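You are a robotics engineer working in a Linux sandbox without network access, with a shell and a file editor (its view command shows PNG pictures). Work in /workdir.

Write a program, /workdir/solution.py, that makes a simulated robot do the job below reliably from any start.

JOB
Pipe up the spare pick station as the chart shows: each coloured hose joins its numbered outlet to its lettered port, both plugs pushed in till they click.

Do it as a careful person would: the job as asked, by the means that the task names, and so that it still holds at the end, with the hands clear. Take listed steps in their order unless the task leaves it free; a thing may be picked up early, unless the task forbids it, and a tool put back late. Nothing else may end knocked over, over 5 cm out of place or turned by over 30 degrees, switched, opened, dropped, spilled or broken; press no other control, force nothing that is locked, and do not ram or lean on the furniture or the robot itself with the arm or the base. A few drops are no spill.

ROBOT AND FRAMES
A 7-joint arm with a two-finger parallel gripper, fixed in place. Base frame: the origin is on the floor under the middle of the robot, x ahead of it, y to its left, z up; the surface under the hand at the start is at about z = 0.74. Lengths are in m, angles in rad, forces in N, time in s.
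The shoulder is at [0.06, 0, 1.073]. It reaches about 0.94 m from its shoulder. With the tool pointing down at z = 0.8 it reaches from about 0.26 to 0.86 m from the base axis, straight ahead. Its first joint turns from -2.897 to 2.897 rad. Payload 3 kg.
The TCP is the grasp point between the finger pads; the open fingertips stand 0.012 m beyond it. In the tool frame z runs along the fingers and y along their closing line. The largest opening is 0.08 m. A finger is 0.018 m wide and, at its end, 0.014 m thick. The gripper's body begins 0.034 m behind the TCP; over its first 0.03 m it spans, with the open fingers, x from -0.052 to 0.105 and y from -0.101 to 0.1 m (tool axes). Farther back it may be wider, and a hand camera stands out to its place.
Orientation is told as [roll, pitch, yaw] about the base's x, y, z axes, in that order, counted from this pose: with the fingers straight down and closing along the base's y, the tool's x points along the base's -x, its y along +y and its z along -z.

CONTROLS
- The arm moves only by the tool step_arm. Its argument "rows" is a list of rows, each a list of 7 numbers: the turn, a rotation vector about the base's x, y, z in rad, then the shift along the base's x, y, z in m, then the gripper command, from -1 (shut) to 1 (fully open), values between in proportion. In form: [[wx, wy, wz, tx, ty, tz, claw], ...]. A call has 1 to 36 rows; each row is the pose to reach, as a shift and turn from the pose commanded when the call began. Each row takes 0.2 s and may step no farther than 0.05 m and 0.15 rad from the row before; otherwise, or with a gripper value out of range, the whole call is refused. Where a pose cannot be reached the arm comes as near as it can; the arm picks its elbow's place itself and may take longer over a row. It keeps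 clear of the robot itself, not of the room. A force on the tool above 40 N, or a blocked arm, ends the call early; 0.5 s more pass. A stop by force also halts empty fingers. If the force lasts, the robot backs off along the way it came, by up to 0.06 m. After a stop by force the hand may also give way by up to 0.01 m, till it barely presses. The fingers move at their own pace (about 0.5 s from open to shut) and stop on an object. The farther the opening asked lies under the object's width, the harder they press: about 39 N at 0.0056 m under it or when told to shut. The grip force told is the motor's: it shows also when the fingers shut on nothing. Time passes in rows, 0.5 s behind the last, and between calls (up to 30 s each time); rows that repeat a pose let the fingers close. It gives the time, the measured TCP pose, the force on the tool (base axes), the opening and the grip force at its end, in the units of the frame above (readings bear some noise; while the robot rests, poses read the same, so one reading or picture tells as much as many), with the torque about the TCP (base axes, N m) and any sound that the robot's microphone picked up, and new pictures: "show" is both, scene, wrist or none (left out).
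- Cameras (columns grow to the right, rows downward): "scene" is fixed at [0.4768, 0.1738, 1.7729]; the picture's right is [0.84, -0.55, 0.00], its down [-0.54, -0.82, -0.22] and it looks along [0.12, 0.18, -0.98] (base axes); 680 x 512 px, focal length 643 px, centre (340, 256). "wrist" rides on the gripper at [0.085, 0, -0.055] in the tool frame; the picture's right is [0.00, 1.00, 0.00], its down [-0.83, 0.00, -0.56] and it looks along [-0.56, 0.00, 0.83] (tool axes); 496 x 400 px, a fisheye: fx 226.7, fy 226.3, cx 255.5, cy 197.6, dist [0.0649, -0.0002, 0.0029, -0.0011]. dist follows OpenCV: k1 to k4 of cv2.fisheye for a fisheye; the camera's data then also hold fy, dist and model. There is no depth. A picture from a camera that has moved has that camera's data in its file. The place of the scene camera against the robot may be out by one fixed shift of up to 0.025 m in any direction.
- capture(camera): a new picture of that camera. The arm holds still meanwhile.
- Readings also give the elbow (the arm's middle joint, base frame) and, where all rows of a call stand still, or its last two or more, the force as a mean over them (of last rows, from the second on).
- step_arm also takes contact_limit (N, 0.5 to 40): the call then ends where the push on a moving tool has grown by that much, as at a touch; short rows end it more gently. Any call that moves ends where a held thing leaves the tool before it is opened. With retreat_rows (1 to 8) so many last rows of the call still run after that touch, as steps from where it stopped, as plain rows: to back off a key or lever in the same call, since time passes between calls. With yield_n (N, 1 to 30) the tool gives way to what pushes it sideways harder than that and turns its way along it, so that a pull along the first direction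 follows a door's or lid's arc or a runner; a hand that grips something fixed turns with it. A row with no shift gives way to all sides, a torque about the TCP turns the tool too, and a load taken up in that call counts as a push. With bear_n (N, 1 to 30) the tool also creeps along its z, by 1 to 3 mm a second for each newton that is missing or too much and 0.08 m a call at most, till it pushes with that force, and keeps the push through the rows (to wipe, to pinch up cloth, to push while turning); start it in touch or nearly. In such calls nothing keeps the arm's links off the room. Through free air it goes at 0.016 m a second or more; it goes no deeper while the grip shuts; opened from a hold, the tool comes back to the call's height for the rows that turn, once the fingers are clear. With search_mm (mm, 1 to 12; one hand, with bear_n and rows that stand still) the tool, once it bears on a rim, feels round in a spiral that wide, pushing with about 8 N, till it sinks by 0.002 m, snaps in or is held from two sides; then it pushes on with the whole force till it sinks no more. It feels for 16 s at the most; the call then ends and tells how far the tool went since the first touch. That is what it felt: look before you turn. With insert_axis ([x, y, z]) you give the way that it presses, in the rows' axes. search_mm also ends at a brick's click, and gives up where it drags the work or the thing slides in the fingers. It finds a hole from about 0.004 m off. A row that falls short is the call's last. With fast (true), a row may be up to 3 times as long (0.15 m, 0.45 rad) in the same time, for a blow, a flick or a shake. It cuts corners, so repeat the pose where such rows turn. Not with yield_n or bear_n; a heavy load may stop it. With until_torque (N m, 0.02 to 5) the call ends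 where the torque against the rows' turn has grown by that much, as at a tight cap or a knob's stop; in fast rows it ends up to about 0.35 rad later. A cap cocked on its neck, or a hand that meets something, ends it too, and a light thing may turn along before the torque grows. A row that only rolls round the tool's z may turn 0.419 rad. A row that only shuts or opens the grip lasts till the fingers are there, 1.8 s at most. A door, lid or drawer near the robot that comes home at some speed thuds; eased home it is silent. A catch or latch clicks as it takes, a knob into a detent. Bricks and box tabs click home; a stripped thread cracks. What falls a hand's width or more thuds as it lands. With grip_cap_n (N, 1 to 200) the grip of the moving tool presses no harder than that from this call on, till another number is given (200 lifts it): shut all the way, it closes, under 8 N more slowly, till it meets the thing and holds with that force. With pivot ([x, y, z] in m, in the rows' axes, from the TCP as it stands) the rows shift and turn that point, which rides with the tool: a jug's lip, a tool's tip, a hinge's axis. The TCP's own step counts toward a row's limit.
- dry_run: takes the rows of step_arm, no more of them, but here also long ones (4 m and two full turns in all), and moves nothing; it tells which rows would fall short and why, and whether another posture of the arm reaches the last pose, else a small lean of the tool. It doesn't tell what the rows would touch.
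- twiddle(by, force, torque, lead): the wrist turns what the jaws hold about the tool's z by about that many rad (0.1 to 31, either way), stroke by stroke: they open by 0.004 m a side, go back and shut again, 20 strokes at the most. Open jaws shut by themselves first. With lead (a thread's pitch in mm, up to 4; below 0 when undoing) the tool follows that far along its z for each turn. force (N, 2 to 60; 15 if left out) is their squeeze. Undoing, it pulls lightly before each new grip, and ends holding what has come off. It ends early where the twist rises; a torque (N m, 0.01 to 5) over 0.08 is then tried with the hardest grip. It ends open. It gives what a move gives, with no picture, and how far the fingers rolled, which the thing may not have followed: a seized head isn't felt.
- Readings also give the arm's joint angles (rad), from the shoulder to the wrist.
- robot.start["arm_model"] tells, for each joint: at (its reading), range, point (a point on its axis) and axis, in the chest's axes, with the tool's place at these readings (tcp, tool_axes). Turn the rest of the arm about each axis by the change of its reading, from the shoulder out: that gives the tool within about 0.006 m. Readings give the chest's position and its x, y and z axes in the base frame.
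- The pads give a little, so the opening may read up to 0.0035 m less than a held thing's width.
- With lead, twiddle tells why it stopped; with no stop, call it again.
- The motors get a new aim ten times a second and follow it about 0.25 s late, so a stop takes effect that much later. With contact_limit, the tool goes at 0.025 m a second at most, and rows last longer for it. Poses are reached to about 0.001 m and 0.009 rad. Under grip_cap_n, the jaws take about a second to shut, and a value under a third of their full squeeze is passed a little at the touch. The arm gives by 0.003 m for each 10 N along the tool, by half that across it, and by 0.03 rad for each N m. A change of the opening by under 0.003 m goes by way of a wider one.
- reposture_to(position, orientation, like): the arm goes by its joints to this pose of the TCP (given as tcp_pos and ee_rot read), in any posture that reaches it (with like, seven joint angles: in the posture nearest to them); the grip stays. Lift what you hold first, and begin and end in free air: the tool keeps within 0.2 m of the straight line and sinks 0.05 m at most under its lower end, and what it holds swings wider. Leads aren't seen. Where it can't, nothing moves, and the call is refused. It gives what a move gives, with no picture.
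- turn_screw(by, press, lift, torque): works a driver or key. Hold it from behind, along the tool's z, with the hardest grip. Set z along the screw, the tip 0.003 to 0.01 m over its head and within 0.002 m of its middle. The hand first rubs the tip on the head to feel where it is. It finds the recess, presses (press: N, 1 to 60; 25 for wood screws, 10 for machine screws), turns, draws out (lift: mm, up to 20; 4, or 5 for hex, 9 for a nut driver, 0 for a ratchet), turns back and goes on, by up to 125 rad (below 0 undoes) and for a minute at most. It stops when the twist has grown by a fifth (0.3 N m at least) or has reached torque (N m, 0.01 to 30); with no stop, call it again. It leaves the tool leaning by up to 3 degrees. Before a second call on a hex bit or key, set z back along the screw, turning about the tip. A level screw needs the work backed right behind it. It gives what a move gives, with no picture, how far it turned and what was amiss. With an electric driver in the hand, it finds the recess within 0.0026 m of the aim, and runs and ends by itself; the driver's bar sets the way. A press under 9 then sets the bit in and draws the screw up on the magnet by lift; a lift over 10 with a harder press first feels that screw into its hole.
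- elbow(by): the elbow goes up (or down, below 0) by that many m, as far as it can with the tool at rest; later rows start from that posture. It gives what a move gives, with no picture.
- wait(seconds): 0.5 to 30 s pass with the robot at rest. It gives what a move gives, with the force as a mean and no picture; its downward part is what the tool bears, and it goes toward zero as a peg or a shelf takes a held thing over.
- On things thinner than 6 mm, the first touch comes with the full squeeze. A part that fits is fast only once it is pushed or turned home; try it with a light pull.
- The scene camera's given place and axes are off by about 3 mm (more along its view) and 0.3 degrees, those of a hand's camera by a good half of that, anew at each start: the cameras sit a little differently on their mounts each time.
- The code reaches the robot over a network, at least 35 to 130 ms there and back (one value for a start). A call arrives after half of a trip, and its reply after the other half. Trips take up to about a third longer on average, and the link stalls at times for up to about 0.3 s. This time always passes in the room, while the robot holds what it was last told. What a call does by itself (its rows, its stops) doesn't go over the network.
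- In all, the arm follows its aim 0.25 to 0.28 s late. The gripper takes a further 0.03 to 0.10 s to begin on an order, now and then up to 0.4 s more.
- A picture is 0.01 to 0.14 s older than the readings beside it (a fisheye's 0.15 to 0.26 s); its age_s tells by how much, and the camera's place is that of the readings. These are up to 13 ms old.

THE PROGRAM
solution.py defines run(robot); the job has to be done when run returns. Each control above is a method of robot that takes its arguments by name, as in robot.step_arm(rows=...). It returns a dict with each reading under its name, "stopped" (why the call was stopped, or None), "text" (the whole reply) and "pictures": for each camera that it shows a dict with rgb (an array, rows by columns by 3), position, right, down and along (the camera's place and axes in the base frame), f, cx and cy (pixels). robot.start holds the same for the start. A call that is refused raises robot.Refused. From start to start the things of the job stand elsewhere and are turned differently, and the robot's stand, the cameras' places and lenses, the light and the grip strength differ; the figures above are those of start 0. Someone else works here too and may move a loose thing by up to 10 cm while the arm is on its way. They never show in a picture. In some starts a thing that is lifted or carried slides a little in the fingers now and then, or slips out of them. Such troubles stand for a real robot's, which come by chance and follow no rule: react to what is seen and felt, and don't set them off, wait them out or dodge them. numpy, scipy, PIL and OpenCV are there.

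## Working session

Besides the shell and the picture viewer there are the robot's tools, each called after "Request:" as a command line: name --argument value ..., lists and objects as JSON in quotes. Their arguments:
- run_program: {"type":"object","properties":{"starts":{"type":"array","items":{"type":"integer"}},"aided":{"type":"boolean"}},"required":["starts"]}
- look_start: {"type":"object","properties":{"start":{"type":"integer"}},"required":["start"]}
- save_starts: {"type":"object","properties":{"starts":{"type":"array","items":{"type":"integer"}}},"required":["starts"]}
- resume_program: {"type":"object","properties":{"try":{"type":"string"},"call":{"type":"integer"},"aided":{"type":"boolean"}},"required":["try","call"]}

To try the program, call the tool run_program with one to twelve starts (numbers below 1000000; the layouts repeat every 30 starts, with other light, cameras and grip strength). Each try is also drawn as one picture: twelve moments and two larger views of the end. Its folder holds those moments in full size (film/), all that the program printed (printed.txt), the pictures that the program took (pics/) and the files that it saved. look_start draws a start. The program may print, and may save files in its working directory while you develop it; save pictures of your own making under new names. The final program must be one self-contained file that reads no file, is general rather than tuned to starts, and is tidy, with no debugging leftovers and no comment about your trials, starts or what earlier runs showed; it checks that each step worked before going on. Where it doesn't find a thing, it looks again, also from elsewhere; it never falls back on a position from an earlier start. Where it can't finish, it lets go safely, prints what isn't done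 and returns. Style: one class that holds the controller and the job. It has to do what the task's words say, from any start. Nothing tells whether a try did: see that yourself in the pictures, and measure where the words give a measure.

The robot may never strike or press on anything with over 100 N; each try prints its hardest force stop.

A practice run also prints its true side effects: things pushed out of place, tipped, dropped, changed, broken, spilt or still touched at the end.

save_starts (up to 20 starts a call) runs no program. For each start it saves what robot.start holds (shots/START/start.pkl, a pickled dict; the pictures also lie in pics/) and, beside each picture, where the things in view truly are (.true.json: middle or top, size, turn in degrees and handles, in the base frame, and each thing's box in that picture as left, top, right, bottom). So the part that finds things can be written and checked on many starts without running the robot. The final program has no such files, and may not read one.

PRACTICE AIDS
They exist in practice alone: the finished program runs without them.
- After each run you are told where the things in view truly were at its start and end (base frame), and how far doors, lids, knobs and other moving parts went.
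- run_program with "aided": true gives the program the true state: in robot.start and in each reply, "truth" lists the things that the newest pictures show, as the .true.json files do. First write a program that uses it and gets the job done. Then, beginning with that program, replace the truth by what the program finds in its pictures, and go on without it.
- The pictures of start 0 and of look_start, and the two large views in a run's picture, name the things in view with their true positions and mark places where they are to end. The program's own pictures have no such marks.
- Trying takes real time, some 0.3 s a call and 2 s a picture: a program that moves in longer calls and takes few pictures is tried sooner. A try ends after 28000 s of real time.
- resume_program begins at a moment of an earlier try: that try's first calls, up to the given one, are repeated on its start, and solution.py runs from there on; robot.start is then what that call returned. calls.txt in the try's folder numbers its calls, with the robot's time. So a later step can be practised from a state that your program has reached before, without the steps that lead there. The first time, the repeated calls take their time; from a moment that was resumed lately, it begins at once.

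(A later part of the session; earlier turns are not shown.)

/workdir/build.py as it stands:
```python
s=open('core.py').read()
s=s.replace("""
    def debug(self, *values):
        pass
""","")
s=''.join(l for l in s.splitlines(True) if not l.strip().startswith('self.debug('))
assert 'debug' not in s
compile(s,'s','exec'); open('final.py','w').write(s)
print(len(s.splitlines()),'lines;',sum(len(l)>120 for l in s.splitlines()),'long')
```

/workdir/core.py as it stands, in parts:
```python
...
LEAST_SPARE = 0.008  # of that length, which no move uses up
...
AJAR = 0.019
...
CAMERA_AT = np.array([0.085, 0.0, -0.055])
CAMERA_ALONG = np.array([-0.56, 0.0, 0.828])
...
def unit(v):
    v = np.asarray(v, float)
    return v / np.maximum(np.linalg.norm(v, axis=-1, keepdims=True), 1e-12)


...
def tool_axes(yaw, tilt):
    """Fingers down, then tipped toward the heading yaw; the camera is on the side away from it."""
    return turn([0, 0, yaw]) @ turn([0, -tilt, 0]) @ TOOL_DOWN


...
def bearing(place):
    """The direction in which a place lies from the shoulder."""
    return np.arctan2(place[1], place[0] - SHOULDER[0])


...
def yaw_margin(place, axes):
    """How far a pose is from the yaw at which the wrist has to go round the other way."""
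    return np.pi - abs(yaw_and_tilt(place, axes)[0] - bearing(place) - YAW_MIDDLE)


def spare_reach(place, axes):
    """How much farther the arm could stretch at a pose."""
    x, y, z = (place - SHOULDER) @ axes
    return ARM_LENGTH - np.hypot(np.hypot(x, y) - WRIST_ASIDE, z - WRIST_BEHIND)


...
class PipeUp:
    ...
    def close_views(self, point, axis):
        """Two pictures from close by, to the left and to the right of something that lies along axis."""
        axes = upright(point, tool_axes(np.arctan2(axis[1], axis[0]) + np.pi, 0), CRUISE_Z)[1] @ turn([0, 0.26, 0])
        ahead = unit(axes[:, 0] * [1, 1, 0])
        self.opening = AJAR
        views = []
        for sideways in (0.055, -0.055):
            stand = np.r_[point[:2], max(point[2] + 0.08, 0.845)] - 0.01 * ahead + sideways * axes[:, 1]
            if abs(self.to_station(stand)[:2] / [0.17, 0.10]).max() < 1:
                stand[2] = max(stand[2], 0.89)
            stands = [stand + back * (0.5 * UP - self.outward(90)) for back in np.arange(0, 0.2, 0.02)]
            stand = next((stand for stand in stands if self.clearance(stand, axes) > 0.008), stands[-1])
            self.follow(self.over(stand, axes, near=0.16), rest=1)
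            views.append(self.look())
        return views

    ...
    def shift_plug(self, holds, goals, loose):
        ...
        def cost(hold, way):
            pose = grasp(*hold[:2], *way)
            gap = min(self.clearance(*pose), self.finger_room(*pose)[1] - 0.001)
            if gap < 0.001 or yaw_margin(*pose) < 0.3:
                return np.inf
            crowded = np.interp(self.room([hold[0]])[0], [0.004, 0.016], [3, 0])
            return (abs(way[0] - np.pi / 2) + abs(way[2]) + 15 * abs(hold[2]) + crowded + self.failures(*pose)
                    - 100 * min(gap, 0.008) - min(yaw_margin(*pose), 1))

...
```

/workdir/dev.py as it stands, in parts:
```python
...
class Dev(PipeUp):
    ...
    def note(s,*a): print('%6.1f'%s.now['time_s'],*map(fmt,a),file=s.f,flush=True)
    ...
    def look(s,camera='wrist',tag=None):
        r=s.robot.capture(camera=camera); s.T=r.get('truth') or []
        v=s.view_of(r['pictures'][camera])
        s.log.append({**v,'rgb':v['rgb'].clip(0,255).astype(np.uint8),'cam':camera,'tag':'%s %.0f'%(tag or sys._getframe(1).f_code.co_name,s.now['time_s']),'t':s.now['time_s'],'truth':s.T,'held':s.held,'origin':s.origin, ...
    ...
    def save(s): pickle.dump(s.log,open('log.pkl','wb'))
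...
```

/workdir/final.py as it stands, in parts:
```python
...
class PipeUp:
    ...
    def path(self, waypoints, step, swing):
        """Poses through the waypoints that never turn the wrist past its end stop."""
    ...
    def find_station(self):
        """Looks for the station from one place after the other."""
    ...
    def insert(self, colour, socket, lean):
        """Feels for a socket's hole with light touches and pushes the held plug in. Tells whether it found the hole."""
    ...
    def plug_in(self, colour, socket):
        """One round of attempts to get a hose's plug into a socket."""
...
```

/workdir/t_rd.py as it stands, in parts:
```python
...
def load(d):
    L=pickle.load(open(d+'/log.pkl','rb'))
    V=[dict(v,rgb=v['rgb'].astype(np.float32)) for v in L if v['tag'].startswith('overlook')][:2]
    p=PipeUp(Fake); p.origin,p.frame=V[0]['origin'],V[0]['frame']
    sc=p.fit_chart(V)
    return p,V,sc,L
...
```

View /workdir/v/b.png

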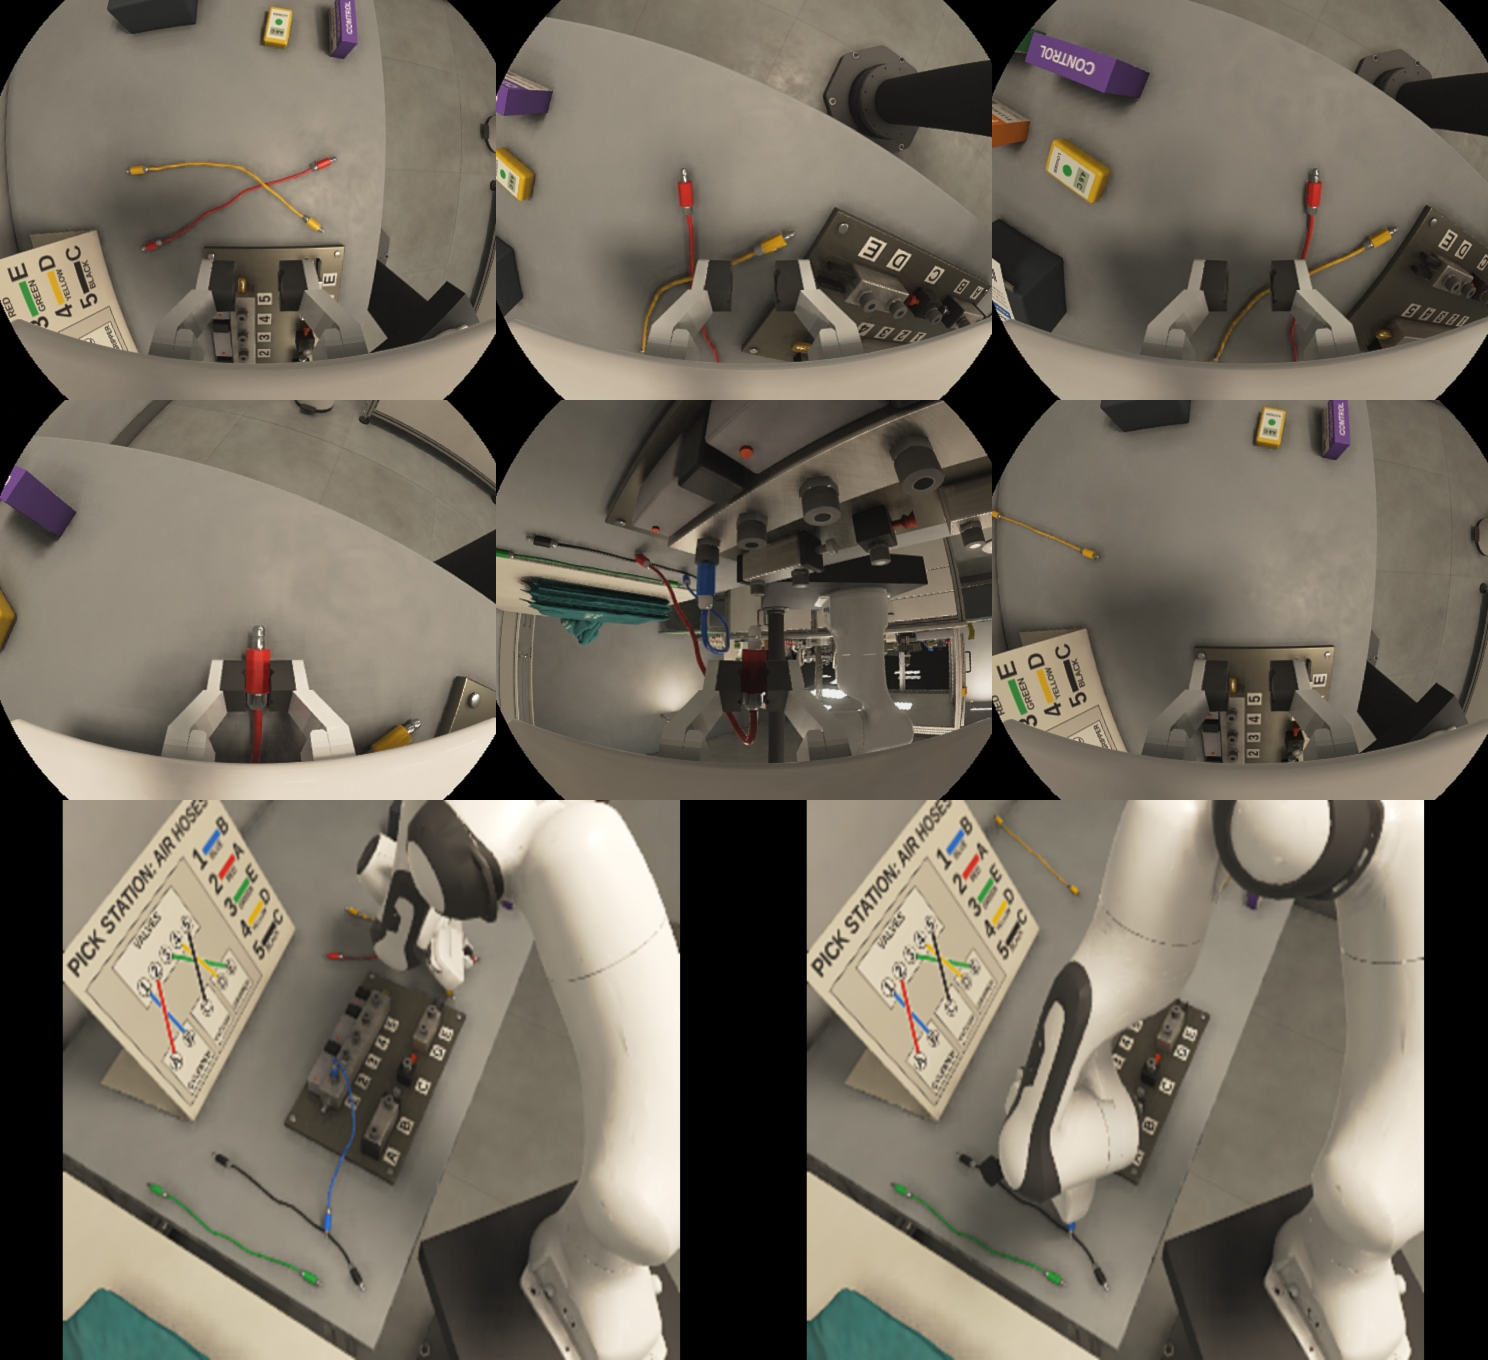

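```bash
cd /workdir && cp solution.py final_v15.py && cat > solution.py <<'EOF'
import sys; sys.path.insert(0,'/workdir')
from dev import Dev
import traceback
def run(robot):
    a=Dev(robot)
    try:
        a.find_station(); a.seated=set('12AB'); a.plug_in('yellow','D'); a.look('scene')
    except Exception: a.note(traceback.format_exc()[-600:])
    finally: a.save()
EOF
sed -n 177,183p runs/045_start215/calls.txt
```

```text
177 289.2 s step_arm
178 293.0 s step_arm
179 293.0 s capture
180 299.5 s step_arm
181 301.3 s step_arm
182 301.3 s capture
183 303.0 s step_arm
```

Request:
resume_program --try "045_start215" --call 179 --aided true

```text
start 215: the program ran to its end; ended at 433 s after 63 calls; force stops 1, the hardest at 40 N; side effects: none; picture: runs/046_start215/film.png
truly, at the start (base frame, m): blue air hose middle [0.345, 0.383, 0.743]; blue hose plug middle [0.463, 0.462, 0.746], turned -54.0 degrees; blue hose plug middle [0.233, 0.297, 0.746], turned -54.0 degrees; red air hose middle [0.648, 0.07, 0.743]; red hose plug middle [0.691, 0.204, 0.746], turned -23.0 degrees; red hose plug middle [0.597, -0.062, 0.746], turned -21.0 degrees; green air hose middle [0.263, 0.497, 0.743]; green hose plug middle [0.364, 0.597, 0.746], turned -43.0 degrees; green hose plug middle [0.169, 0.391, 0.746], turned -43.0 degrees; yellow air hose middle [0.676, 0.046, 0.744]; yellow hose plug middle [0.783, 0.132, 0.746], turned -41.0 degrees; yellow hose plug middle [0.544, 0.008, 0.746], turned -81.0 degrees; black air hose middle [0.254, 0.413, 0.743]; black hose plug middle [0.374, 0.488, 0.746], turned -56.0 degrees; black hose plug middle [0.14, 0.33, 0.746], turned -56.0 degrees; piping chart middle [0.676, 0.468, 0.873], turned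 -39.0 degrees
truly, at the end (base frame, m): blue air hose middle [0.368, 0.24, 0.878]; blue hose plug middle [0.352, 0.203, 0.806], turned -114.0 degrees; blue hose plug middle [0.419, 0.278, 0.808], turned 113.0 degrees; red air hose middle [0.385, 0.321, 0.826]; red hose plug middle [0.355, 0.424, 0.754], turned 23.0 degrees; red hose plug middle [0.447, 0.25, 0.808], turned 111.0 degrees; green air hose middle [0.263, 0.497, 0.743]; green hose plug middle [0.364, 0.597, 0.746], turned -43.0 degrees; green hose plug middle [0.169, 0.391, 0.746], turned -43.0 degrees; yellow air hose middle [0.98, 0.221, 0.743]; yellow hose plug middle [1.11, 0.278, 0.747], turned 124.0 degrees; yellow hose plug middle [0.85, 0.163, 0.746], turned -57.0 degrees; black air hose middle [0.272, 0.388, 0.743]; black hose plug middle [0.394, 0.46, 0.746], turned -51.0 degrees; black hose plug middle [0.144, 0.327, 0.746], turned -69.0 degrees
```

```bash
cd /workdir && grep -v " try " runs/046_start215/dev.txt | cut -c1-200 | head -40; cat > solution.py <<'EOF'
import numpy as np
def run(robot):
    for c in ('scene','wrist'):
        r=robot.capture(camera=c)
        print([(t['name'][:8],np.round(t['centre'],3).tolist()) for t in r.get('truth',[]) if t['name'][:3] in ('red','yel')])
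    print(robot.start['tcp_pos'],robot.start['ee_rot'])
EOF
```

```text
 297.7    KEY ()
 335.7 chart blue 1B 0.7383 1A 0.1259
 335.7 chart red 2A 1.0000 1A 0.2591
 335.7 chart green 3E 0.6904 3D 0.2787
 335.7 chart yellow 4D 0.8472 3D 0.2863
 335.7 chart black 5C 0.9995 3E 0.3656
 335.7 ===== yellow D
 340.6 plugs yellow 0.2400 0.0300 (([0.305 0.273] [-0.333 -0.943]))
 350.6 measure yellow | err [ 2.5 -0.5 -0.2] yaw -7.9 z 0.7458 pitch 0.0 lk 0.00 | err [ -5.8   3.3 -12.6] yaw -7.3 z 0.7334 pitch -1.0 lk 0.00
 357.8 plugs yellow -0.2400 0.0300 ()
 367.9 plugs yellow 0.1000 0.1300 (([0.306 0.274] [-0.31  -0.951]))
 377.9 measure yellow | err [ 2.5 -0.6 -0.2] yaw -7.1 z 0.7458 pitch 0.0 lk 0.23 | err [ -4.3   2.5 -10.5] yaw -5.8 z 0.7356 pitch -3.1 lk 0.44
 385.3 plugs yellow 0.2000 -0.0800 (([0.306 0.274] [-0.333 -0.943]))
 395.2 measure yellow | err [ 2.7 -0.6 -0.2] yaw -8.8 z 0.7458 pitch 0.0 lk 0.00 | err [ -6.5   3.4 -13.9] yaw -7.8 z 0.7322 pitch -2.0 lk 0.00
 402.7 plugs yellow 0.0600 -0.1000 (([0.304 0.272] [-0.304 -0.953]))
 413.5 measure yellow | err [ 2.8 -0.5 -0.2] yaw -6.3 z 0.7458 pitch 0.0 lk 0.30 | err [-3.2  2.3 -9.2] yaw -4.9 z 0.7369 pitch -3.9 lk 0.50
 421.4 plugs yellow -0.2000 -0.0800 ()
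 426.5 plugs yellow -0.1000 0.1300 ()
 432.4 plugs yellow -0.0600 -0.1000 ()
```

Request:
resume_program --try "045_start215" --call 82 --aided true

```text
start 215: the program ran to its end; ended at 142 s after 2 calls; force stops 0; side effects: red hose b is still touched; picture: runs/047_start215/film.png
truly, at the start (base frame, m): blue air hose middle [0.345, 0.383, 0.743]; blue hose plug middle [0.463, 0.462, 0.746], turned -54.0 degrees; blue hose plug middle [0.233, 0.297, 0.746], turned -54.0 degrees; red air hose middle [0.648, 0.07, 0.743]; red hose plug middle [0.691, 0.204, 0.746], turned -23.0 degrees; red hose plug middle [0.597, -0.062, 0.746], turned -21.0 degrees; green air hose middle [0.263, 0.497, 0.743]; green hose plug middle [0.364, 0.597, 0.746], turned -43.0 degrees; green hose plug middle [0.169, 0.391, 0.746], turned -43.0 degrees; yellow air hose middle [0.676, 0.046, 0.744]; yellow hose plug middle [0.783, 0.132, 0.746], turned -41.0 degrees; yellow hose plug middle [0.544, 0.008, 0.746], turned -81.0 degrees; black air hose middle [0.254, 0.413, 0.743]; black hose plug middle [0.374, 0.488, 0.746], turned -56.0 degrees; black hose plug middle [0.14, 0.33, 0.746], turned -56.0 degrees; piping chart middle [0.676, 0.468, 0.873], turned -39.0 degrees
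truly, at the end (base frame, m): blue air hose middle [0.327, 0.296, 0.822]; blue hose plug middle [0.227, 0.354, 0.755], turned 88.0 degrees; blue hose plug middle [0.418, 0.278, 0.808], turned 113.0 degrees; red air hose middle [0.639, 0.027, 0.873]; red hose plug middle [0.672, 0.092, 0.756], turned -2.0 degrees; red hose plug middle [0.6, -0.055, 0.927], turned -7.0 degrees; green air hose middle [0.263, 0.497, 0.743]; green hose plug middle [0.364, 0.597, 0.746], turned -43.0 degrees; green hose plug middle [0.169, 0.391, 0.746], turned -43.0 degrees; yellow air hose middle [0.655, 0.077, 0.761]; yellow hose plug middle [0.778, 0.14, 0.747], turned 98.0 degrees; yellow hose plug middle [0.533, 0.011, 0.746], turned -64.0 degrees; black air hose middle [0.265, 0.4, 0.743]; black hose plug middle [0.375, 0.489, 0.746], turned -48.0 degrees; black hose plug middle [0.145, 0.328, 0.746], turned -74.0 degrees; control box middle [0.718, -0.223, 0.765], turned -48.0 degrees
[('red air ', [0.639, 0.027, 0.873]), ('red hose', [0.672, 0.092, 0.756]), ('red hose', [0.6, -0.054, 0.926]), ('yellow a', [0.655, 0.077, 0.761]), ('yellow h', [0.778, 0.14, 0.747]), ('yellow h', [0.533, 0.011, 0.746])]
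[('red air ', [0.639, 0.027, 0.873]), ('red hose', [0.672, 0.092, 0.756]), ('red hose', [0.6, -0.055, 0.926]), ('yellow a', [0.655, 0.077, 0.761]), ('yellow h', [0.778, 0.14, 0.747]), ('yellow h', [0.533, 0.011, 0.746])]
[0.6004, -0.0554, 0.9394] [0.002, -0.002, 1.204]
```

```bash
cd /workdir && python3 - <<'EOF'
import cv2,numpy as np,glob,pickle
a=[cv2.imread(f) for f in sorted(glob.glob('runs/047_start215/pics/*.png'))]
print([x.shape for x in a])
sc=[x for x in a if x.shape[1]>600][-1]
L=pickle.load(open('runs/046_start215/log.pkl','rb'))
cv=[v['rgb'][...,::-1] for v in L if v['tag'].startswith('close')][:2]
top=cv2.resize(sc[0:300,220:620],(992,744))
cv2.imwrite('v/b.png',np.vstack([top,np.hstack(cv)]))
for v in [v for v in L if v['tag'].startswith('close')][:2]: print(v['tool'][0], v['tool'][1][:,2])
EOF
```

```text
[(512, 680, 3), (400, 496, 3)]
[0.7801 0.192  0.8543] [-0.23007852 -0.11029053 -0.96690221]
[0.7983 0.1058 0.845 ] [-0.23313729 -0.11508365 -0.96561004]
```

View /workdir/v/b.png

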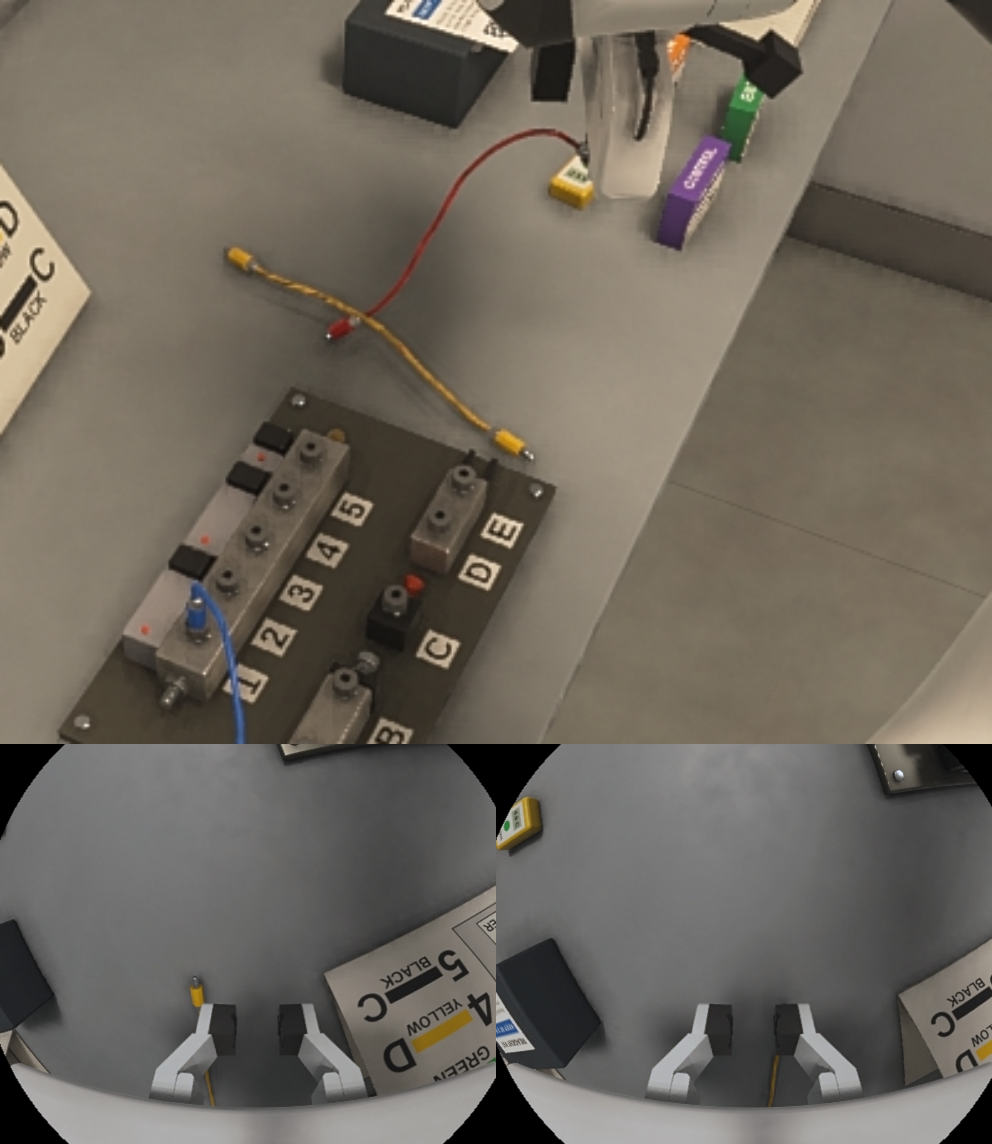

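Request:
resume_program --try "045_start215" --call 84 --aided true

```text
start 215: the program ran to its end; ended at 147 s after 2 calls; force stops 0; side effects: red hose b is still touched; picture: runs/048_start215/film.png
truly, at the start (base frame, m): blue air hose middle [0.345, 0.383, 0.743]; blue hose plug middle [0.463, 0.462, 0.746], turned -54.0 degrees; blue hose plug middle [0.233, 0.297, 0.746], turned -54.0 degrees; red air hose middle [0.648, 0.07, 0.743]; red hose plug middle [0.691, 0.204, 0.746], turned -23.0 degrees; red hose plug middle [0.597, -0.062, 0.746], turned -21.0 degrees; green air hose middle [0.263, 0.497, 0.743]; green hose plug middle [0.364, 0.597, 0.746], turned -43.0 degrees; green hose plug middle [0.169, 0.391, 0.746], turned -43.0 degrees; yellow air hose middle [0.676, 0.046, 0.744]; yellow hose plug middle [0.783, 0.132, 0.746], turned -41.0 degrees; yellow hose plug middle [0.544, 0.008, 0.746], turned -81.0 degrees; black air hose middle [0.254, 0.413, 0.743]; black hose plug middle [0.374, 0.488, 0.746], turned -56.0 degrees; black hose plug middle [0.14, 0.33, 0.746], turned -56.0 degrees; piping chart middle [0.676, 0.468, 0.873], turned -39.0 degrees
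truly, at the end (base frame, m): blue air hose middle [0.327, 0.296, 0.822]; blue hose plug middle [0.227, 0.354, 0.755], turned 88.0 degrees; blue hose plug middle [0.418, 0.278, 0.808], turned 113.0 degrees; red air hose middle [0.424, 0.408, 1.106]; red hose plug middle [0.417, 0.438, 0.969], turned 57.0 degrees; red hose plug middle [0.464, 0.355, 1.178], turned 68.0 degrees; green air hose middle [0.263, 0.497, 0.743]; green hose plug middle [0.364, 0.597, 0.746], turned -43.0 degrees; green hose plug middle [0.169, 0.391, 0.746], turned -43.0 degrees; yellow air hose middle [0.66, 0.064, 0.746]; yellow hose plug middle [0.778, 0.14, 0.746], turned 128.0 degrees; yellow hose plug middle [0.529, 0.009, 0.746], turned -71.0 degrees; black air hose middle [0.265, 0.4, 0.743]; black hose plug middle [0.375, 0.489, 0.746], turned -48.0 degrees; black hose plug middle [0.145, 0.328, 0.746], turned -74.0 degrees; piping chart middle [0.676, 0.468, 0.873], turned -39.0 degrees
[('red air ', [0.421, 0.407, 1.106]), ('red hose', [0.41, 0.436, 0.969]), ('red hose', [0.464, 0.355, 1.178]), ('yellow a', [0.66, 0.064, 0.746]), ('yellow h', [0.778, 0.14, 0.746]), ('yellow h', [0.529, 0.009, 0.746])]
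[('red air ', [0.423, 0.408, 1.106]), ('red hose', [0.416, 0.439, 0.969]), ('red hose', [0.464, 0.355, 1.178]), ('yellow a', [0.66, 0.064, 0.746]), ('yellow h', [0.778, 0.14, 0.746]), ('yellow h', [0.529, 0.009, 0.746])]
[0.4647, 0.3551, 1.1906] [0.002, -0.004, 2.503]
```

```bash
cd /workdir && python3 - <<'EOF'
s = open('core.py').read()
def sub(old, new, n=1):
    global s
    assert s.count(old) == n, (s.count(old), old)
    s = s.replace(old, new)
sub('''        ahead = unit(axes[:, 0] * [1, 1, 0])
        self.opening = AJAR
''', '''        between = np.r_[point[:2], max(point[2] + 0.08, 0.845)] - 0.01 * unit(axes[:, 0] * [1, 1, 0])
        if spare_reach(between, axes) < 0:
            axes = tool_axes(bearing(point), 0.3)
            between = point - axes @ (CAMERA_ALONG * 0.18 + CAMERA_AT)
        self.opening = AJAR
''')
sub('''            stand = np.r_[point[:2], max(point[2] + 0.08, 0.845)] - 0.01 * ahead + sideways * axes[:, 1]
''', '''            stand = between + sideways * axes[:, 1]
''')
sub('''            if gap < 0.001 or yaw_margin(*pose) < 0.3:
''', '''            if gap < 0.001 or yaw_margin(*pose) < 0.3 or spare_reach(*pose) < LEAST_SPARE:
''')
open('core.py','w').write(s)
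EOF
python3 build.py; cat > solution.py <<'EOF'
import sys; sys.path.insert(0,'/workdir')
from dev import Dev
import traceback
def run(robot):
    a=Dev(robot)
    try:
        a.find_station(); a.seated=set('12AB'); a.plug_in('yellow','D'); a.look('scene')
    except Exception: a.note(traceback.format_exc()[-600:])
    finally: a.save()
EOF
cat moved.py
```

```text
1292 lines; 0 long
import pickle,glob,sys,numpy as np
np.set_printoptions(precision=3,suppress=True,linewidth=200)
names=set()
for d in sorted(glob.glob('runs/%s*'%sys.argv[1])):
    L=pickle.load(open(d+'/log.pkl','rb')); dev=open(d+'/dev.txt').read().split('\n')
    t0={}
    for l in dev:
        if '=====' in l: t0.setdefault(l.split()[2],float(l.split()[0]))
    seen={}; o=[]
    for p in L:
        for t in p['truth']:
            n=t['name']; names.add(n)
            if 'plug' in n: continue
            if 'hose' in n and any(abs(0)==0 and p['t']>t0.get(n.split()[0],1e9)+12 for _ in [0]): continue
            c=np.array(t['centre'])
            if n in seen and np.linalg.norm(c-seen[n])>.025: o.append('%s@%.0f %s'%(n.split()[0],p['t'],((c-seen[n])@L[-1]['frame'])[:2].round(2)))
            seen[n]=c
    print(d[5:],' '.join(o))
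print(names)
```

Request:
resume_program --try "045_start215" --call 179 --aided true

```text
start 215: the program ran to its end; ended at 422 s after 76 calls; force stops 0; side effects: none; picture: runs/049_start215/film.png
truly, at the start (base frame, m): blue air hose middle [0.345, 0.383, 0.743]; blue hose plug middle [0.463, 0.462, 0.746], turned -54.0 degrees; blue hose plug middle [0.233, 0.297, 0.746], turned -54.0 degrees; red air hose middle [0.648, 0.07, 0.743]; red hose plug middle [0.691, 0.204, 0.746], turned -23.0 degrees; red hose plug middle [0.597, -0.062, 0.746], turned -21.0 degrees; green air hose middle [0.263, 0.497, 0.743]; green hose plug middle [0.364, 0.597, 0.746], turned -43.0 degrees; green hose plug middle [0.169, 0.391, 0.746], turned -43.0 degrees; yellow air hose middle [0.676, 0.046, 0.744]; yellow hose plug middle [0.783, 0.132, 0.746], turned -41.0 degrees; yellow hose plug middle [0.544, 0.008, 0.746], turned -81.0 degrees; black air hose middle [0.254, 0.413, 0.743]; black hose plug middle [0.374, 0.488, 0.746], turned -56.0 degrees; black hose plug middle [0.14, 0.33, 0.746], turned -56.0 degrees; piping chart middle [0.676, 0.468, 0.873], turned -39.0 degrees
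truly, at the end (base frame, m): blue air hose middle [0.368, 0.24, 0.878]; blue hose plug middle [0.352, 0.203, 0.806], turned -114.0 degrees; blue hose plug middle [0.419, 0.278, 0.808], turned 113.0 degrees; red air hose middle [0.385, 0.321, 0.826]; red hose plug middle [0.355, 0.424, 0.754], turned 23.0 degrees; red hose plug middle [0.447, 0.25, 0.808], turned 111.0 degrees; green air hose middle [0.263, 0.497, 0.743]; green hose plug middle [0.364, 0.597, 0.746], turned -43.0 degrees; green hose plug middle [0.169, 0.391, 0.746], turned -43.0 degrees; yellow air hose middle [0.54, 0.122, 0.811]; yellow hose plug middle [0.635, 0.072, 0.747], turned 31.0 degrees; yellow hose plug middle [0.455, 0.102, 0.802], turned -97.0 degrees; black air hose middle [0.272, 0.388, 0.743]; black hose plug middle [0.394, 0.46, 0.746], turned -51.0 degrees; black hose plug middle [0.144, 0.327, 0.746], turned -69.0 degrees
```

```bash
cd /workdir && grep -v " try \| chart " runs/049_start215/dev.txt | cut -c1-200 | head -30; for r in 038 039 040 042 043 044; do python3 moved.py $r | grep "@"; done
```

```text
 297.7    KEY ()
 335.7 ===== yellow D
 340.6 plugs yellow 0.2400 0.0300 (([0.306 0.273] [-0.331 -0.944]))
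 350.8 measure yellow | err [ 2.5 -0.9  0.7] yaw -5.9 z 0.7467 pitch 0.0 lk 0.93 | err [ 2.4 -0.8  0.6] yaw -6.7 z 0.7463 pitch 4.9 lk 0.95
 350.8 ways (1.0000 0.7000 1.5100)
 350.8 shift [0.305 0.   ] [-0.259 -0.966] 105.0000 (False 0) 0 4 0.0140 0.1824
 372.9 plugs yellow 0.2400 0.0300 (([0.305 0.001] [-0.232 -0.973]) ([0.354 0.276] [0.078 0.997]))
 383.3 measure yellow | err [ 1.3 -0.   0.7] yaw -10.3 z 0.7467 pitch 0.0 lk 0.97 | err [ 1.6 -0.   1.7] yaw -10.3 z 0.7476 pitch 1.9 lk 0.98
 383.3 ways (0.1800 0.4400 0.4400 0.7000 0.7000 0.9400 0.9400)
 383.3 way 44.0000 0.0000 0.0104 0.1279
 391.0 flat True -0.0015 [ 0.05 -0.23  1.81]
 391.8 gauge yellow -0.0009 0.8747 off 0.4 True true shift [-1.4  0.1  0.6] w 0.0104 tilt 94
 394.5 lean 285 1 14 0.4491
 402.5 gauge yellow -0.0009 0.5077 off 0.7 True true shift [-0.1 -0.   1. ] w 0.0104 tilt 6
 411.0    HEARD snap
 411.0    KEY ()
 412.2 press 3/2.1[-1  2  1] 6/4.7[-2  2  5] 8/6.1[-2 -1  8] 11/7.0[-1  0 12] 14/10.9[ 0  0 12]snap
 412.2 pull 0.5900 0.0001 None
 413.4 pull 3.3500 0.0001 None
 414.5 back 9.7200 0.0000
 415.7 eased 2.9500 0.0000
 415.7 insert D 0.0000 0.0000 in
038_start50 folded@57 [-0.   -0.01] folded@80 [0.   0.01] folded@89 [-0.   -0.01] folded@99 [-0.   -0.01] green@113 [0.03 0.  ] folded@143 [0.   0.01] folded@299 [-0.   -0.01] folded@306 [-0.   -0.01] folded@413 [0.   0.01] folded@432 [-0.   -0.01] folded@577 [0.   0.01] folded@596 [-0.   -0.01]
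038_start62 folded@752 [ 0.   -0.01]
038_start63 folded@658 [0.   0.01]
038_start71 folded@619 [-0.   -0.01] folded@673 [0.   0.01]
038_start74 folded@730 [ 0.   -0.01] folded@744 [ 0.   -0.01] folded@808 [-0.    0.01]
038_start76 black@118 [-0.01 -0.07]
039_start107 green@114 [0.03 0.  ]
039_start111 green@116 [-0.01 -0.03]
039_start113 green@112 [0.03 0.  ]
039_start115 yellow@196 [ 0.02 -0.06]
039_start117 green@113 [0.03 0.  ]
040_start109 green@78 [0.03 0.  ]
040_start121 green@117 [0.03 0.  ]
040_start122 green@108 [0.03 0.  ]
040_start124 folded@55 [ 0.   -0.01] folded@68 [ 0.   -0.01] folded@117 [-0.    0.01] folded@203 [ 0.   -0.01] folded@212 [ 0.   -0.01] folded@262 [-0.    0.01] folded@266 [ 0.   -0.01] folded@268 [ 0.   -0.01] folded@276 [ 0.   -0.01] folded@384 [-0.    0.01] folded@393 [ 0.   -0.01] folded@429 [-0.    0.01] folded@448 [ 0.   -0.01] folded@636 [-0.    0.01] folded@645 [ 0.   -0.01] folded@684 [-0.    0.01] folded@704 [ 0.   -0.01]
040_start125 yellow@160 [-0.03 -0.  ]
040_start127 folded@692 [-0.    0.01]
040_start129 green@114 [0.03 0.  ]
042_start151 folded@147 [-0.    0.01] folded@744 [-0.    0.01]
042_start153 green@216 [0.04 0.  ]
042_start179 green@109 [0.03 0.  ]
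042_start181 green@116 [0.03 0.  ]
043_start110 green@108 [0.03 0.  ] black@236 [0.03 0.  ]
043_start149 green@112 [0.03 0.  ]
043_start151 green@119 [0.03 0.  ]
043_start87 green@115 [0.03 0.  ]
044_start158 folded@55 [ 0.   -0.01] folded@446 [ 0.   -0.01] folded@447 [ 0.   -0.01] folded@502 [ 0.   -0.01] folded@687 [ 0.   -0.01] folded@698 [ 0.   -0.01]
```

```bash
cd /workdir && cp core.py core_v16.py && cp sol_dev.py solution.py
```

```text
(no output)
```

Request:
run_program --starts '[215,221,127,110,150,212]' --aided true

```text
start 215: the program ran to its end; ended at 924 s after 604 calls; force stops 0; side effects: none; picture: runs/050_start215/film.png
truly, at the start (base frame, m): blue air hose middle [0.345, 0.383, 0.743]; blue hose plug middle [0.463, 0.462, 0.746], turned -54.0 degrees; blue hose plug middle [0.233, 0.297, 0.746], turned -54.0 degrees; red air hose middle [0.648, 0.07, 0.743]; red hose plug middle [0.691, 0.204, 0.746], turned -23.0 degrees; red hose plug middle [0.597, -0.062, 0.746], turned -21.0 degrees; green air hose middle [0.263, 0.497, 0.743]; green hose plug middle [0.364, 0.597, 0.746], turned -43.0 degrees; green hose plug middle [0.169, 0.391, 0.746], turned -43.0 degrees; yellow air hose middle [0.676, 0.046, 0.744]; yellow hose plug middle [0.783, 0.132, 0.746], turned -41.0 degrees; yellow hose plug middle [0.544, 0.008, 0.746], turned -81.0 degrees; black air hose middle [0.254, 0.413, 0.743]; black hose plug middle [0.374, 0.488, 0.746], turned -56.0 degrees; black hose plug middle [0.14, 0.33, 0.746], turned -56.0 degrees; piping chart middle [0.676, 0.468, 0.873], turned -39.0 degrees
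truly, at the end (base frame, m): blue air hose middle [0.361, 0.26, 0.859]; blue hose plug middle [0.352, 0.204, 0.806], turned -148.0 degrees; blue hose plug middle [0.42, 0.278, 0.809], turned 112.0 degrees; red air hose middle [0.384, 0.24, 0.876]; red hose plug middle [0.313, 0.243, 0.806], turned 162.0 degrees; red hose plug middle [0.447, 0.25, 0.808], turned 112.0 degrees; green air hose middle [0.449, 0.147, 0.845]; green hose plug middle [0.475, 0.221, 0.809], turned 23.0 degrees; green hose plug middle [0.483, 0.073, 0.802], turned 8.0 degrees; yellow air hose middle [0.486, 0.152, 0.879]; yellow hose plug middle [0.504, 0.193, 0.808], turned 58.0 degrees; yellow hose plug middle [0.455, 0.101, 0.802], turned -97.0 degrees; black air hose middle [0.471, 0.132, 0.844]; black hose plug middle [0.405, 0.151, 0.8], turned 126.0 degrees; black hose plug middle [0.532, 0.165, 0.808], turned 113.0 degrees
All five hoses are plugged in as charted.

start 221: the program ran to its end; ended at 806 s after 517 calls; force stops 0; side effects: none; picture: runs/050_start221/film.png
truly, at the start (base frame, m): blue air hose middle [0.384, 0.383, 0.743]; blue hose plug middle [0.506, 0.455, 0.746], turned -60.0 degrees; blue hose plug middle [0.269, 0.301, 0.746], turned -57.0 degrees; red air hose middle [0.762, 0.052, 0.743]; red hose plug middle [0.844, 0.168, 0.746], turned -37.0 degrees; red hose plug middle [0.673, -0.058, 0.746], turned -37.0 degrees; green air hose middle [0.307, 0.512, 0.743]; green hose plug middle [0.407, 0.611, 0.746], turned -43.0 degrees; green hose plug middle [0.213, 0.406, 0.746], turned -44.0 degrees; yellow air hose middle [0.641, 0.079, 0.743]; yellow hose plug middle [0.701, 0.207, 0.746], turned -27.0 degrees; yellow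 hose plug middle [0.573, -0.045, 0.746], turned -27.0 degrees; black air hose middle [0.348, 0.502, 0.743]; black hose plug middle [0.449, 0.602, 0.746], turned -43.0 degrees; black hose plug middle [0.255, 0.396, 0.746], turned -43.0 degrees
truly, at the end (base frame, m): blue air hose middle [0.396, 0.3, 0.854]; blue hose plug middle [0.388, 0.239, 0.806], turned -156.0 degrees; blue hose plug middle [0.454, 0.313, 0.808], turned 110.0 degrees; red air hose middle [0.413, 0.311, 0.861]; red hose plug middle [0.349, 0.278, 0.806], turned -154.0 degrees; red hose plug middle [0.483, 0.285, 0.808], turned 115.0 degrees; green air hose middle [0.484, 0.182, 0.845]; green hose plug middle [0.511, 0.257, 0.808], turned 18.0 degrees; green hose plug middle [0.518, 0.108, 0.803], turned 8.0 degrees; yellow air hose middle [0.518, 0.194, 0.877]; yellow hose plug middle [0.539, 0.229, 0.808], turned -41.0 degrees; yellow hose plug middle [0.49, 0.137, 0.802], turned -7.0 degrees; black air hose middle [0.506, 0.165, 0.842]; black hose plug middle [0.441, 0.186, 0.8], turned 129.0 degrees; black hose plug middle [0.567, 0.2, 0.808], turned 112.0 degrees
All five hoses are plugged in as charted.

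start 127: the program ran to its end; ended at 870 s after 592 calls; force stops 0; side effects: none; picture: runs/050_start127/film.png
truly, at the start (base frame, m): blue air hose middle [0.386, 0.371, 0.743]; blue hose plug middle [0.479, 0.477, 0.746], turned -39.0 degrees; blue hose plug middle [0.3, 0.259, 0.746], turned -39.0 degrees; red air hose middle [0.764, -0.021, 0.743]; red hose plug middle [0.834, 0.102, 0.746], turned -32.0 degrees; red hose plug middle [0.685, -0.138, 0.746], turned -32.0 degrees; green air hose middle [0.382, 0.493, 0.743]; green hose plug middle [0.504, 0.564, 0.746], turned -58.0 degrees; green hose plug middle [0.264, 0.415, 0.746], turned -58.0 degrees; yellow air hose middle [0.679, 0.089, 0.743]; yellow hose plug middle [0.76, 0.205, 0.746], turned -37.0 degrees; yellow hose plug middle [0.589, -0.021, 0.746], turned -37.0 degrees; black air hose middle [0.322, 0.438, 0.743]; black hose plug middle [0.445, 0.509, 0.746], turned -58.0 degrees; black hose plug middle [0.205, 0.359, 0.746], turned -58.0 degrees
truly, at the end (base frame, m): blue air hose middle [0.428, 0.262, 0.856]; blue hose plug middle [0.423, 0.204, 0.806], turned -132.0 degrees; blue hose plug middle [0.49, 0.278, 0.808], turned 113.0 degrees; red air hose middle [0.442, 0.274, 0.863]; red hose plug middle [0.518, 0.25, 0.808], turned -67.0 degrees; red hose plug middle [0.384, 0.243, 0.806], turned 44.0 degrees; green air hose middle [0.521, 0.15, 0.847]; green hose plug middle [0.546, 0.222, 0.808], turned 24.0 degrees; green hose plug middle [0.554, 0.073, 0.802], turned 8.0 degrees; yellow air hose middle [0.559, 0.156, 0.877]; yellow hose plug middle [0.575, 0.193, 0.809], turned -36.0 degrees; yellow hose plug middle [0.525, 0.101, 0.802],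 turned -7.0 degrees; black air hose middle [0.543, 0.134, 0.847]; black hose plug middle [0.476, 0.151, 0.8], turned 161.0 degrees; black hose plug middle [0.603, 0.165, 0.809], turned 113.0 degrees
All five hoses are plugged in as charted.

start 110: the program ran to its end; ended at 737 s after 464 calls; force stops 0; side effects: none; picture: runs/050_start110/film.png
truly, at the start (base frame, m): blue air hose middle [0.386, 0.371, 0.743]; blue hose plug middle [0.489, 0.468, 0.746], turned -45.0 degrees; blue hose plug middle [0.289, 0.268, 0.746], turned -45.0 degrees; red air hose middle [0.775, -0.02, 0.743]; red hose plug middle [0.855, 0.096, 0.746], turned -37.0 degrees; red hose plug middle [0.686, -0.131, 0.746], turned -37.0 degrees; green air hose middle [0.332, 0.476, 0.743]; green hose plug middle [0.44, 0.568, 0.746], turned -48.0 degrees; green hose plug middle [0.231, 0.377, 0.746], turned -48.0 degrees; yellow air hose middle [0.72, 0.069, 0.743]; yellow hose plug middle [0.827, 0.162, 0.746], turned -51.0 degrees; yellow hose plug middle [0.607, -0.016, 0.746], turned -51.0 degrees; black air hose middle [0.334, 0.394, 0.743]; black hose plug middle [0.427, 0.501, 0.746], turned -39.0 degrees; black hose plug middle [0.248, 0.281, 0.746], turned -39.0 degrees; control box middle [0.788, -0.223, 0.765], turned -48.0 degrees
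truly, at the end (base frame, m): blue air hose middle [0.428, 0.265, 0.85]; blue hose plug middle [0.423, 0.204, 0.806], turned -114.0 degrees; blue hose plug middle [0.49, 0.278, 0.808], turned 112.0 degrees; red air hose middle [0.443, 0.279, 0.85]; red hose plug middle [0.518, 0.25, 0.808], turned -68.0 degrees; red hose plug middle [0.385, 0.242, 0.806], turned 69.0 degrees; green air hose middle [0.521, 0.149, 0.847]; green hose plug middle [0.546, 0.221, 0.808], turned 22.0 degrees; green hose plug middle [0.554, 0.073, 0.802], turned 9.0 degrees; yellow air hose middle [0.561, 0.151, 0.878]; yellow hose plug middle [0.575, 0.193, 0.808], turned -26.0 degrees; yellow hose plug middle [0.526, 0.101, 0.802], turned -7.0 degrees; black air hose middle [0.541, 0.132, 0.847]; black hose plug middle [0.476, 0.151, 0.8], turned 177.0 degrees; black hose plug middle [0.603, 0.165, 0.809], turned 111.0 degrees
All five hoses are plugged in as charted.

start 150: the program ran to its end; ended at 910 s after 565 calls; force stops 0; side effects: none; picture: runs/050_start150/film.png
truly, at the start (base frame, m): blue air hose middle [0.406, 0.483, 0.745]; blue hose plug middle [0.499, 0.589, 0.746], turned -42.0 degrees; blue hose plug middle [0.332, 0.363, 0.746], turned -29.0 degrees; red air hose middle [0.821, 0.116, 0.743]; red hose plug middle [0.902, 0.232, 0.746], turned -37.0 degrees; red hose plug middle [0.733, 0.005, 0.746], turned -37.0 degrees; green air hose middle [0.384, 0.62, 0.743]; green hose plug middle [0.488, 0.716, 0.746], turned -45.0 degrees; green hose plug middle [0.287, 0.517, 0.746], turned -45.0 degrees; yellow air hose middle [0.749, 0.232, 0.743]; yellow hose plug middle [0.816, 0.357, 0.746], turned -30.0 degrees; yellow hose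 plug middle [0.673, 0.112, 0.746], turned -30.0 degrees; black air hose middle [0.459, 0.516, 0.743]; black hose plug middle [0.593, 0.562, 0.746], turned -67.0 degrees; black hose plug middle [0.326, 0.466, 0.746], turned -71.0 degrees
truly, at the end (base frame, m): blue air hose middle [0.5, 0.404, 0.856]; blue hose plug middle [0.494, 0.345, 0.807], turned -111.0 degrees; blue hose plug middle [0.561, 0.419, 0.808], turned 106.0 degrees; red air hose middle [0.521, 0.413, 0.867]; red hose plug middle [0.454, 0.384, 0.806], turned -119.0 degrees; red hose plug middle [0.589, 0.391, 0.809], turned 109.0 degrees; green air hose middle [0.598, 0.298, 0.834]; green hose plug middle [0.617, 0.363, 0.808], turned -48.0 degrees; green hose plug middle [0.625, 0.214, 0.802], turned 10.0 degrees; yellow air hose middle [0.602, 0.307, 0.828]; yellow hose plug middle [0.646, 0.334, 0.808], turned -60.0 degrees; yellow hose plug middle [0.596, 0.243, 0.802], turned -9.0 degrees; black air hose middle [0.6, 0.316, 0.87]; black hose plug middle [0.547, 0.293, 0.8], turned 130.0 degrees; black hose plug middle [0.673, 0.306, 0.808], turned 80.0 degrees
All five hoses are plugged in as charted.

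start 212: the program ran to its end; ended at 737 s after 505 calls; force stops 0; side effects: none; picture: runs/050_start212/film.png
truly, at the start (base frame, m): blue air hose middle [0.305, 0.445, 0.743]; blue hose plug middle [0.412, 0.538, 0.746], turned -47.0 degrees; blue hose plug middle [0.205, 0.345, 0.746], turned -47.0 degrees; red air hose middle [0.746, 0.161, 0.743]; red hose plug middle [0.811, 0.287, 0.746], turned -29.0 degrees; red hose plug middle [0.672, 0.04, 0.746], turned -29.0 degrees; green air hose middle [0.233, 0.512, 0.743]; green hose plug middle [0.343, 0.602, 0.746], turned -49.0 degrees; green hose plug middle [0.129, 0.416, 0.746], turned -49.0 degrees; yellow air hose middle [0.605, 0.145, 0.743]; yellow hose plug middle [0.698, 0.252, 0.746], turned -43.0 degrees; yellow hose plug middle [0.506, 0.044, 0.746], turned -43.0 degrees; black air hose middle [0.283, 0.489, 0.743]; black hose plug middle [0.38, 0.592, 0.746], turned -41.0 degrees; black hose plug middle [0.193, 0.38, 0.746], turned -41.0 degrees; piping chart middle [0.678, 0.516, 0.873], turned -52.0 degrees
truly, at the end (base frame, m): blue air hose middle [0.359, 0.331, 0.859]; blue hose plug middle [0.352, 0.274, 0.807], turned -112.0 degrees; blue hose plug middle [0.419, 0.349, 0.808], turned 113.0 degrees; red air hose middle [0.379, 0.336, 0.873]; red hose plug middle [0.313, 0.313, 0.806], turned -151.0 degrees; red hose plug middle [0.447, 0.32, 0.809], turned 113.0 degrees; green air hose middle [0.459, 0.221, 0.865]; green hose plug middle [0.476, 0.292, 0.808], turned 21.0 degrees; green hose plug middle [0.483, 0.144, 0.802], turned 10.0 degrees; yellow air hose middle [0.47, 0.243, 0.867]; yellow hose plug middle [0.504, 0.264, 0.808], turned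 -67.0 degrees; yellow hose plug middle [0.455, 0.172, 0.802], turned -8.0 degrees; black air hose middle [0.459, 0.238, 0.869]; black hose plug middle [0.405, 0.221, 0.801], turned 40.0 degrees; black hose plug middle [0.532, 0.235, 0.808], turned 115.0 degrees
All five hoses are plugged in as charted.
```

```bash
cd /workdir && cmp core.py core_v16.py && python3 build.py && cp final.py solution.py && cp final.py final_v16.py && wc -l solution.py && python3 -c "import ast;ast.parse(open('solution.py').read())" && grep -n "debug\|truth\|open(" solution.py | head; ls
```

```text
1292 lines; 0 long
1292 solution.py
__pycache__
ba.pkl
ba.py
bk_cases.pkl
brief.sh
build.py
cam.py
coarse.pkl
col.py
core.py
core_new.py
core_v0.py
core_v1.py
core_v10.py
core_v11.py
core_v12.py
core_v13.py
core_v14.py
core_v15.py
core_v16.py
core_v2.py
core_v3.py
core_v4.py
core_v5.py
core_v6.py
core_v7.py
core_v8.py
core_v9.py
dev.py
ed1.py
ed2.py
ed3.py
ex1.py
ex2.py
ex3.py
ex4.py
ex5.py
ex6.py
final.py
final_v1.py
final_v14.py
final_v15.py
final_v16.py
for.pkl
idx.py
ih_cases.pkl
kin.py
land.py
lib0.py
loc_cases.pkl
mont.py
moved.py
nb.pkl
pics
pl1.py
rep.sh
runs
seg.sh
seq.py
shots
show.py
sol_dev.py
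sol_plan.py
solution.py
start0
t_aw.py
t_aw2.py
t_aw3.py
t_aw4.py
t_bk.py
t_bk2.py
t_bk3.py
t_bk4.py
t_ch.py
t_cl.py
t_f.py
t_for.py
t_g.py
t_ih.py
t_ihv.py
t_lay.py
t_ln.py
t_loc.py
t_loc2.py
t_loc3.py
t_nb.py
t_nb2.py
t_plug.py
t_rank.py
t_rd.py
t_rd2.py
t_rd3.py
t_sl.py
t_st.py
t_sv.py
t_tr.py
t_wr.py
t_wr2.py
t_wr3.py
tilt.py
v
```

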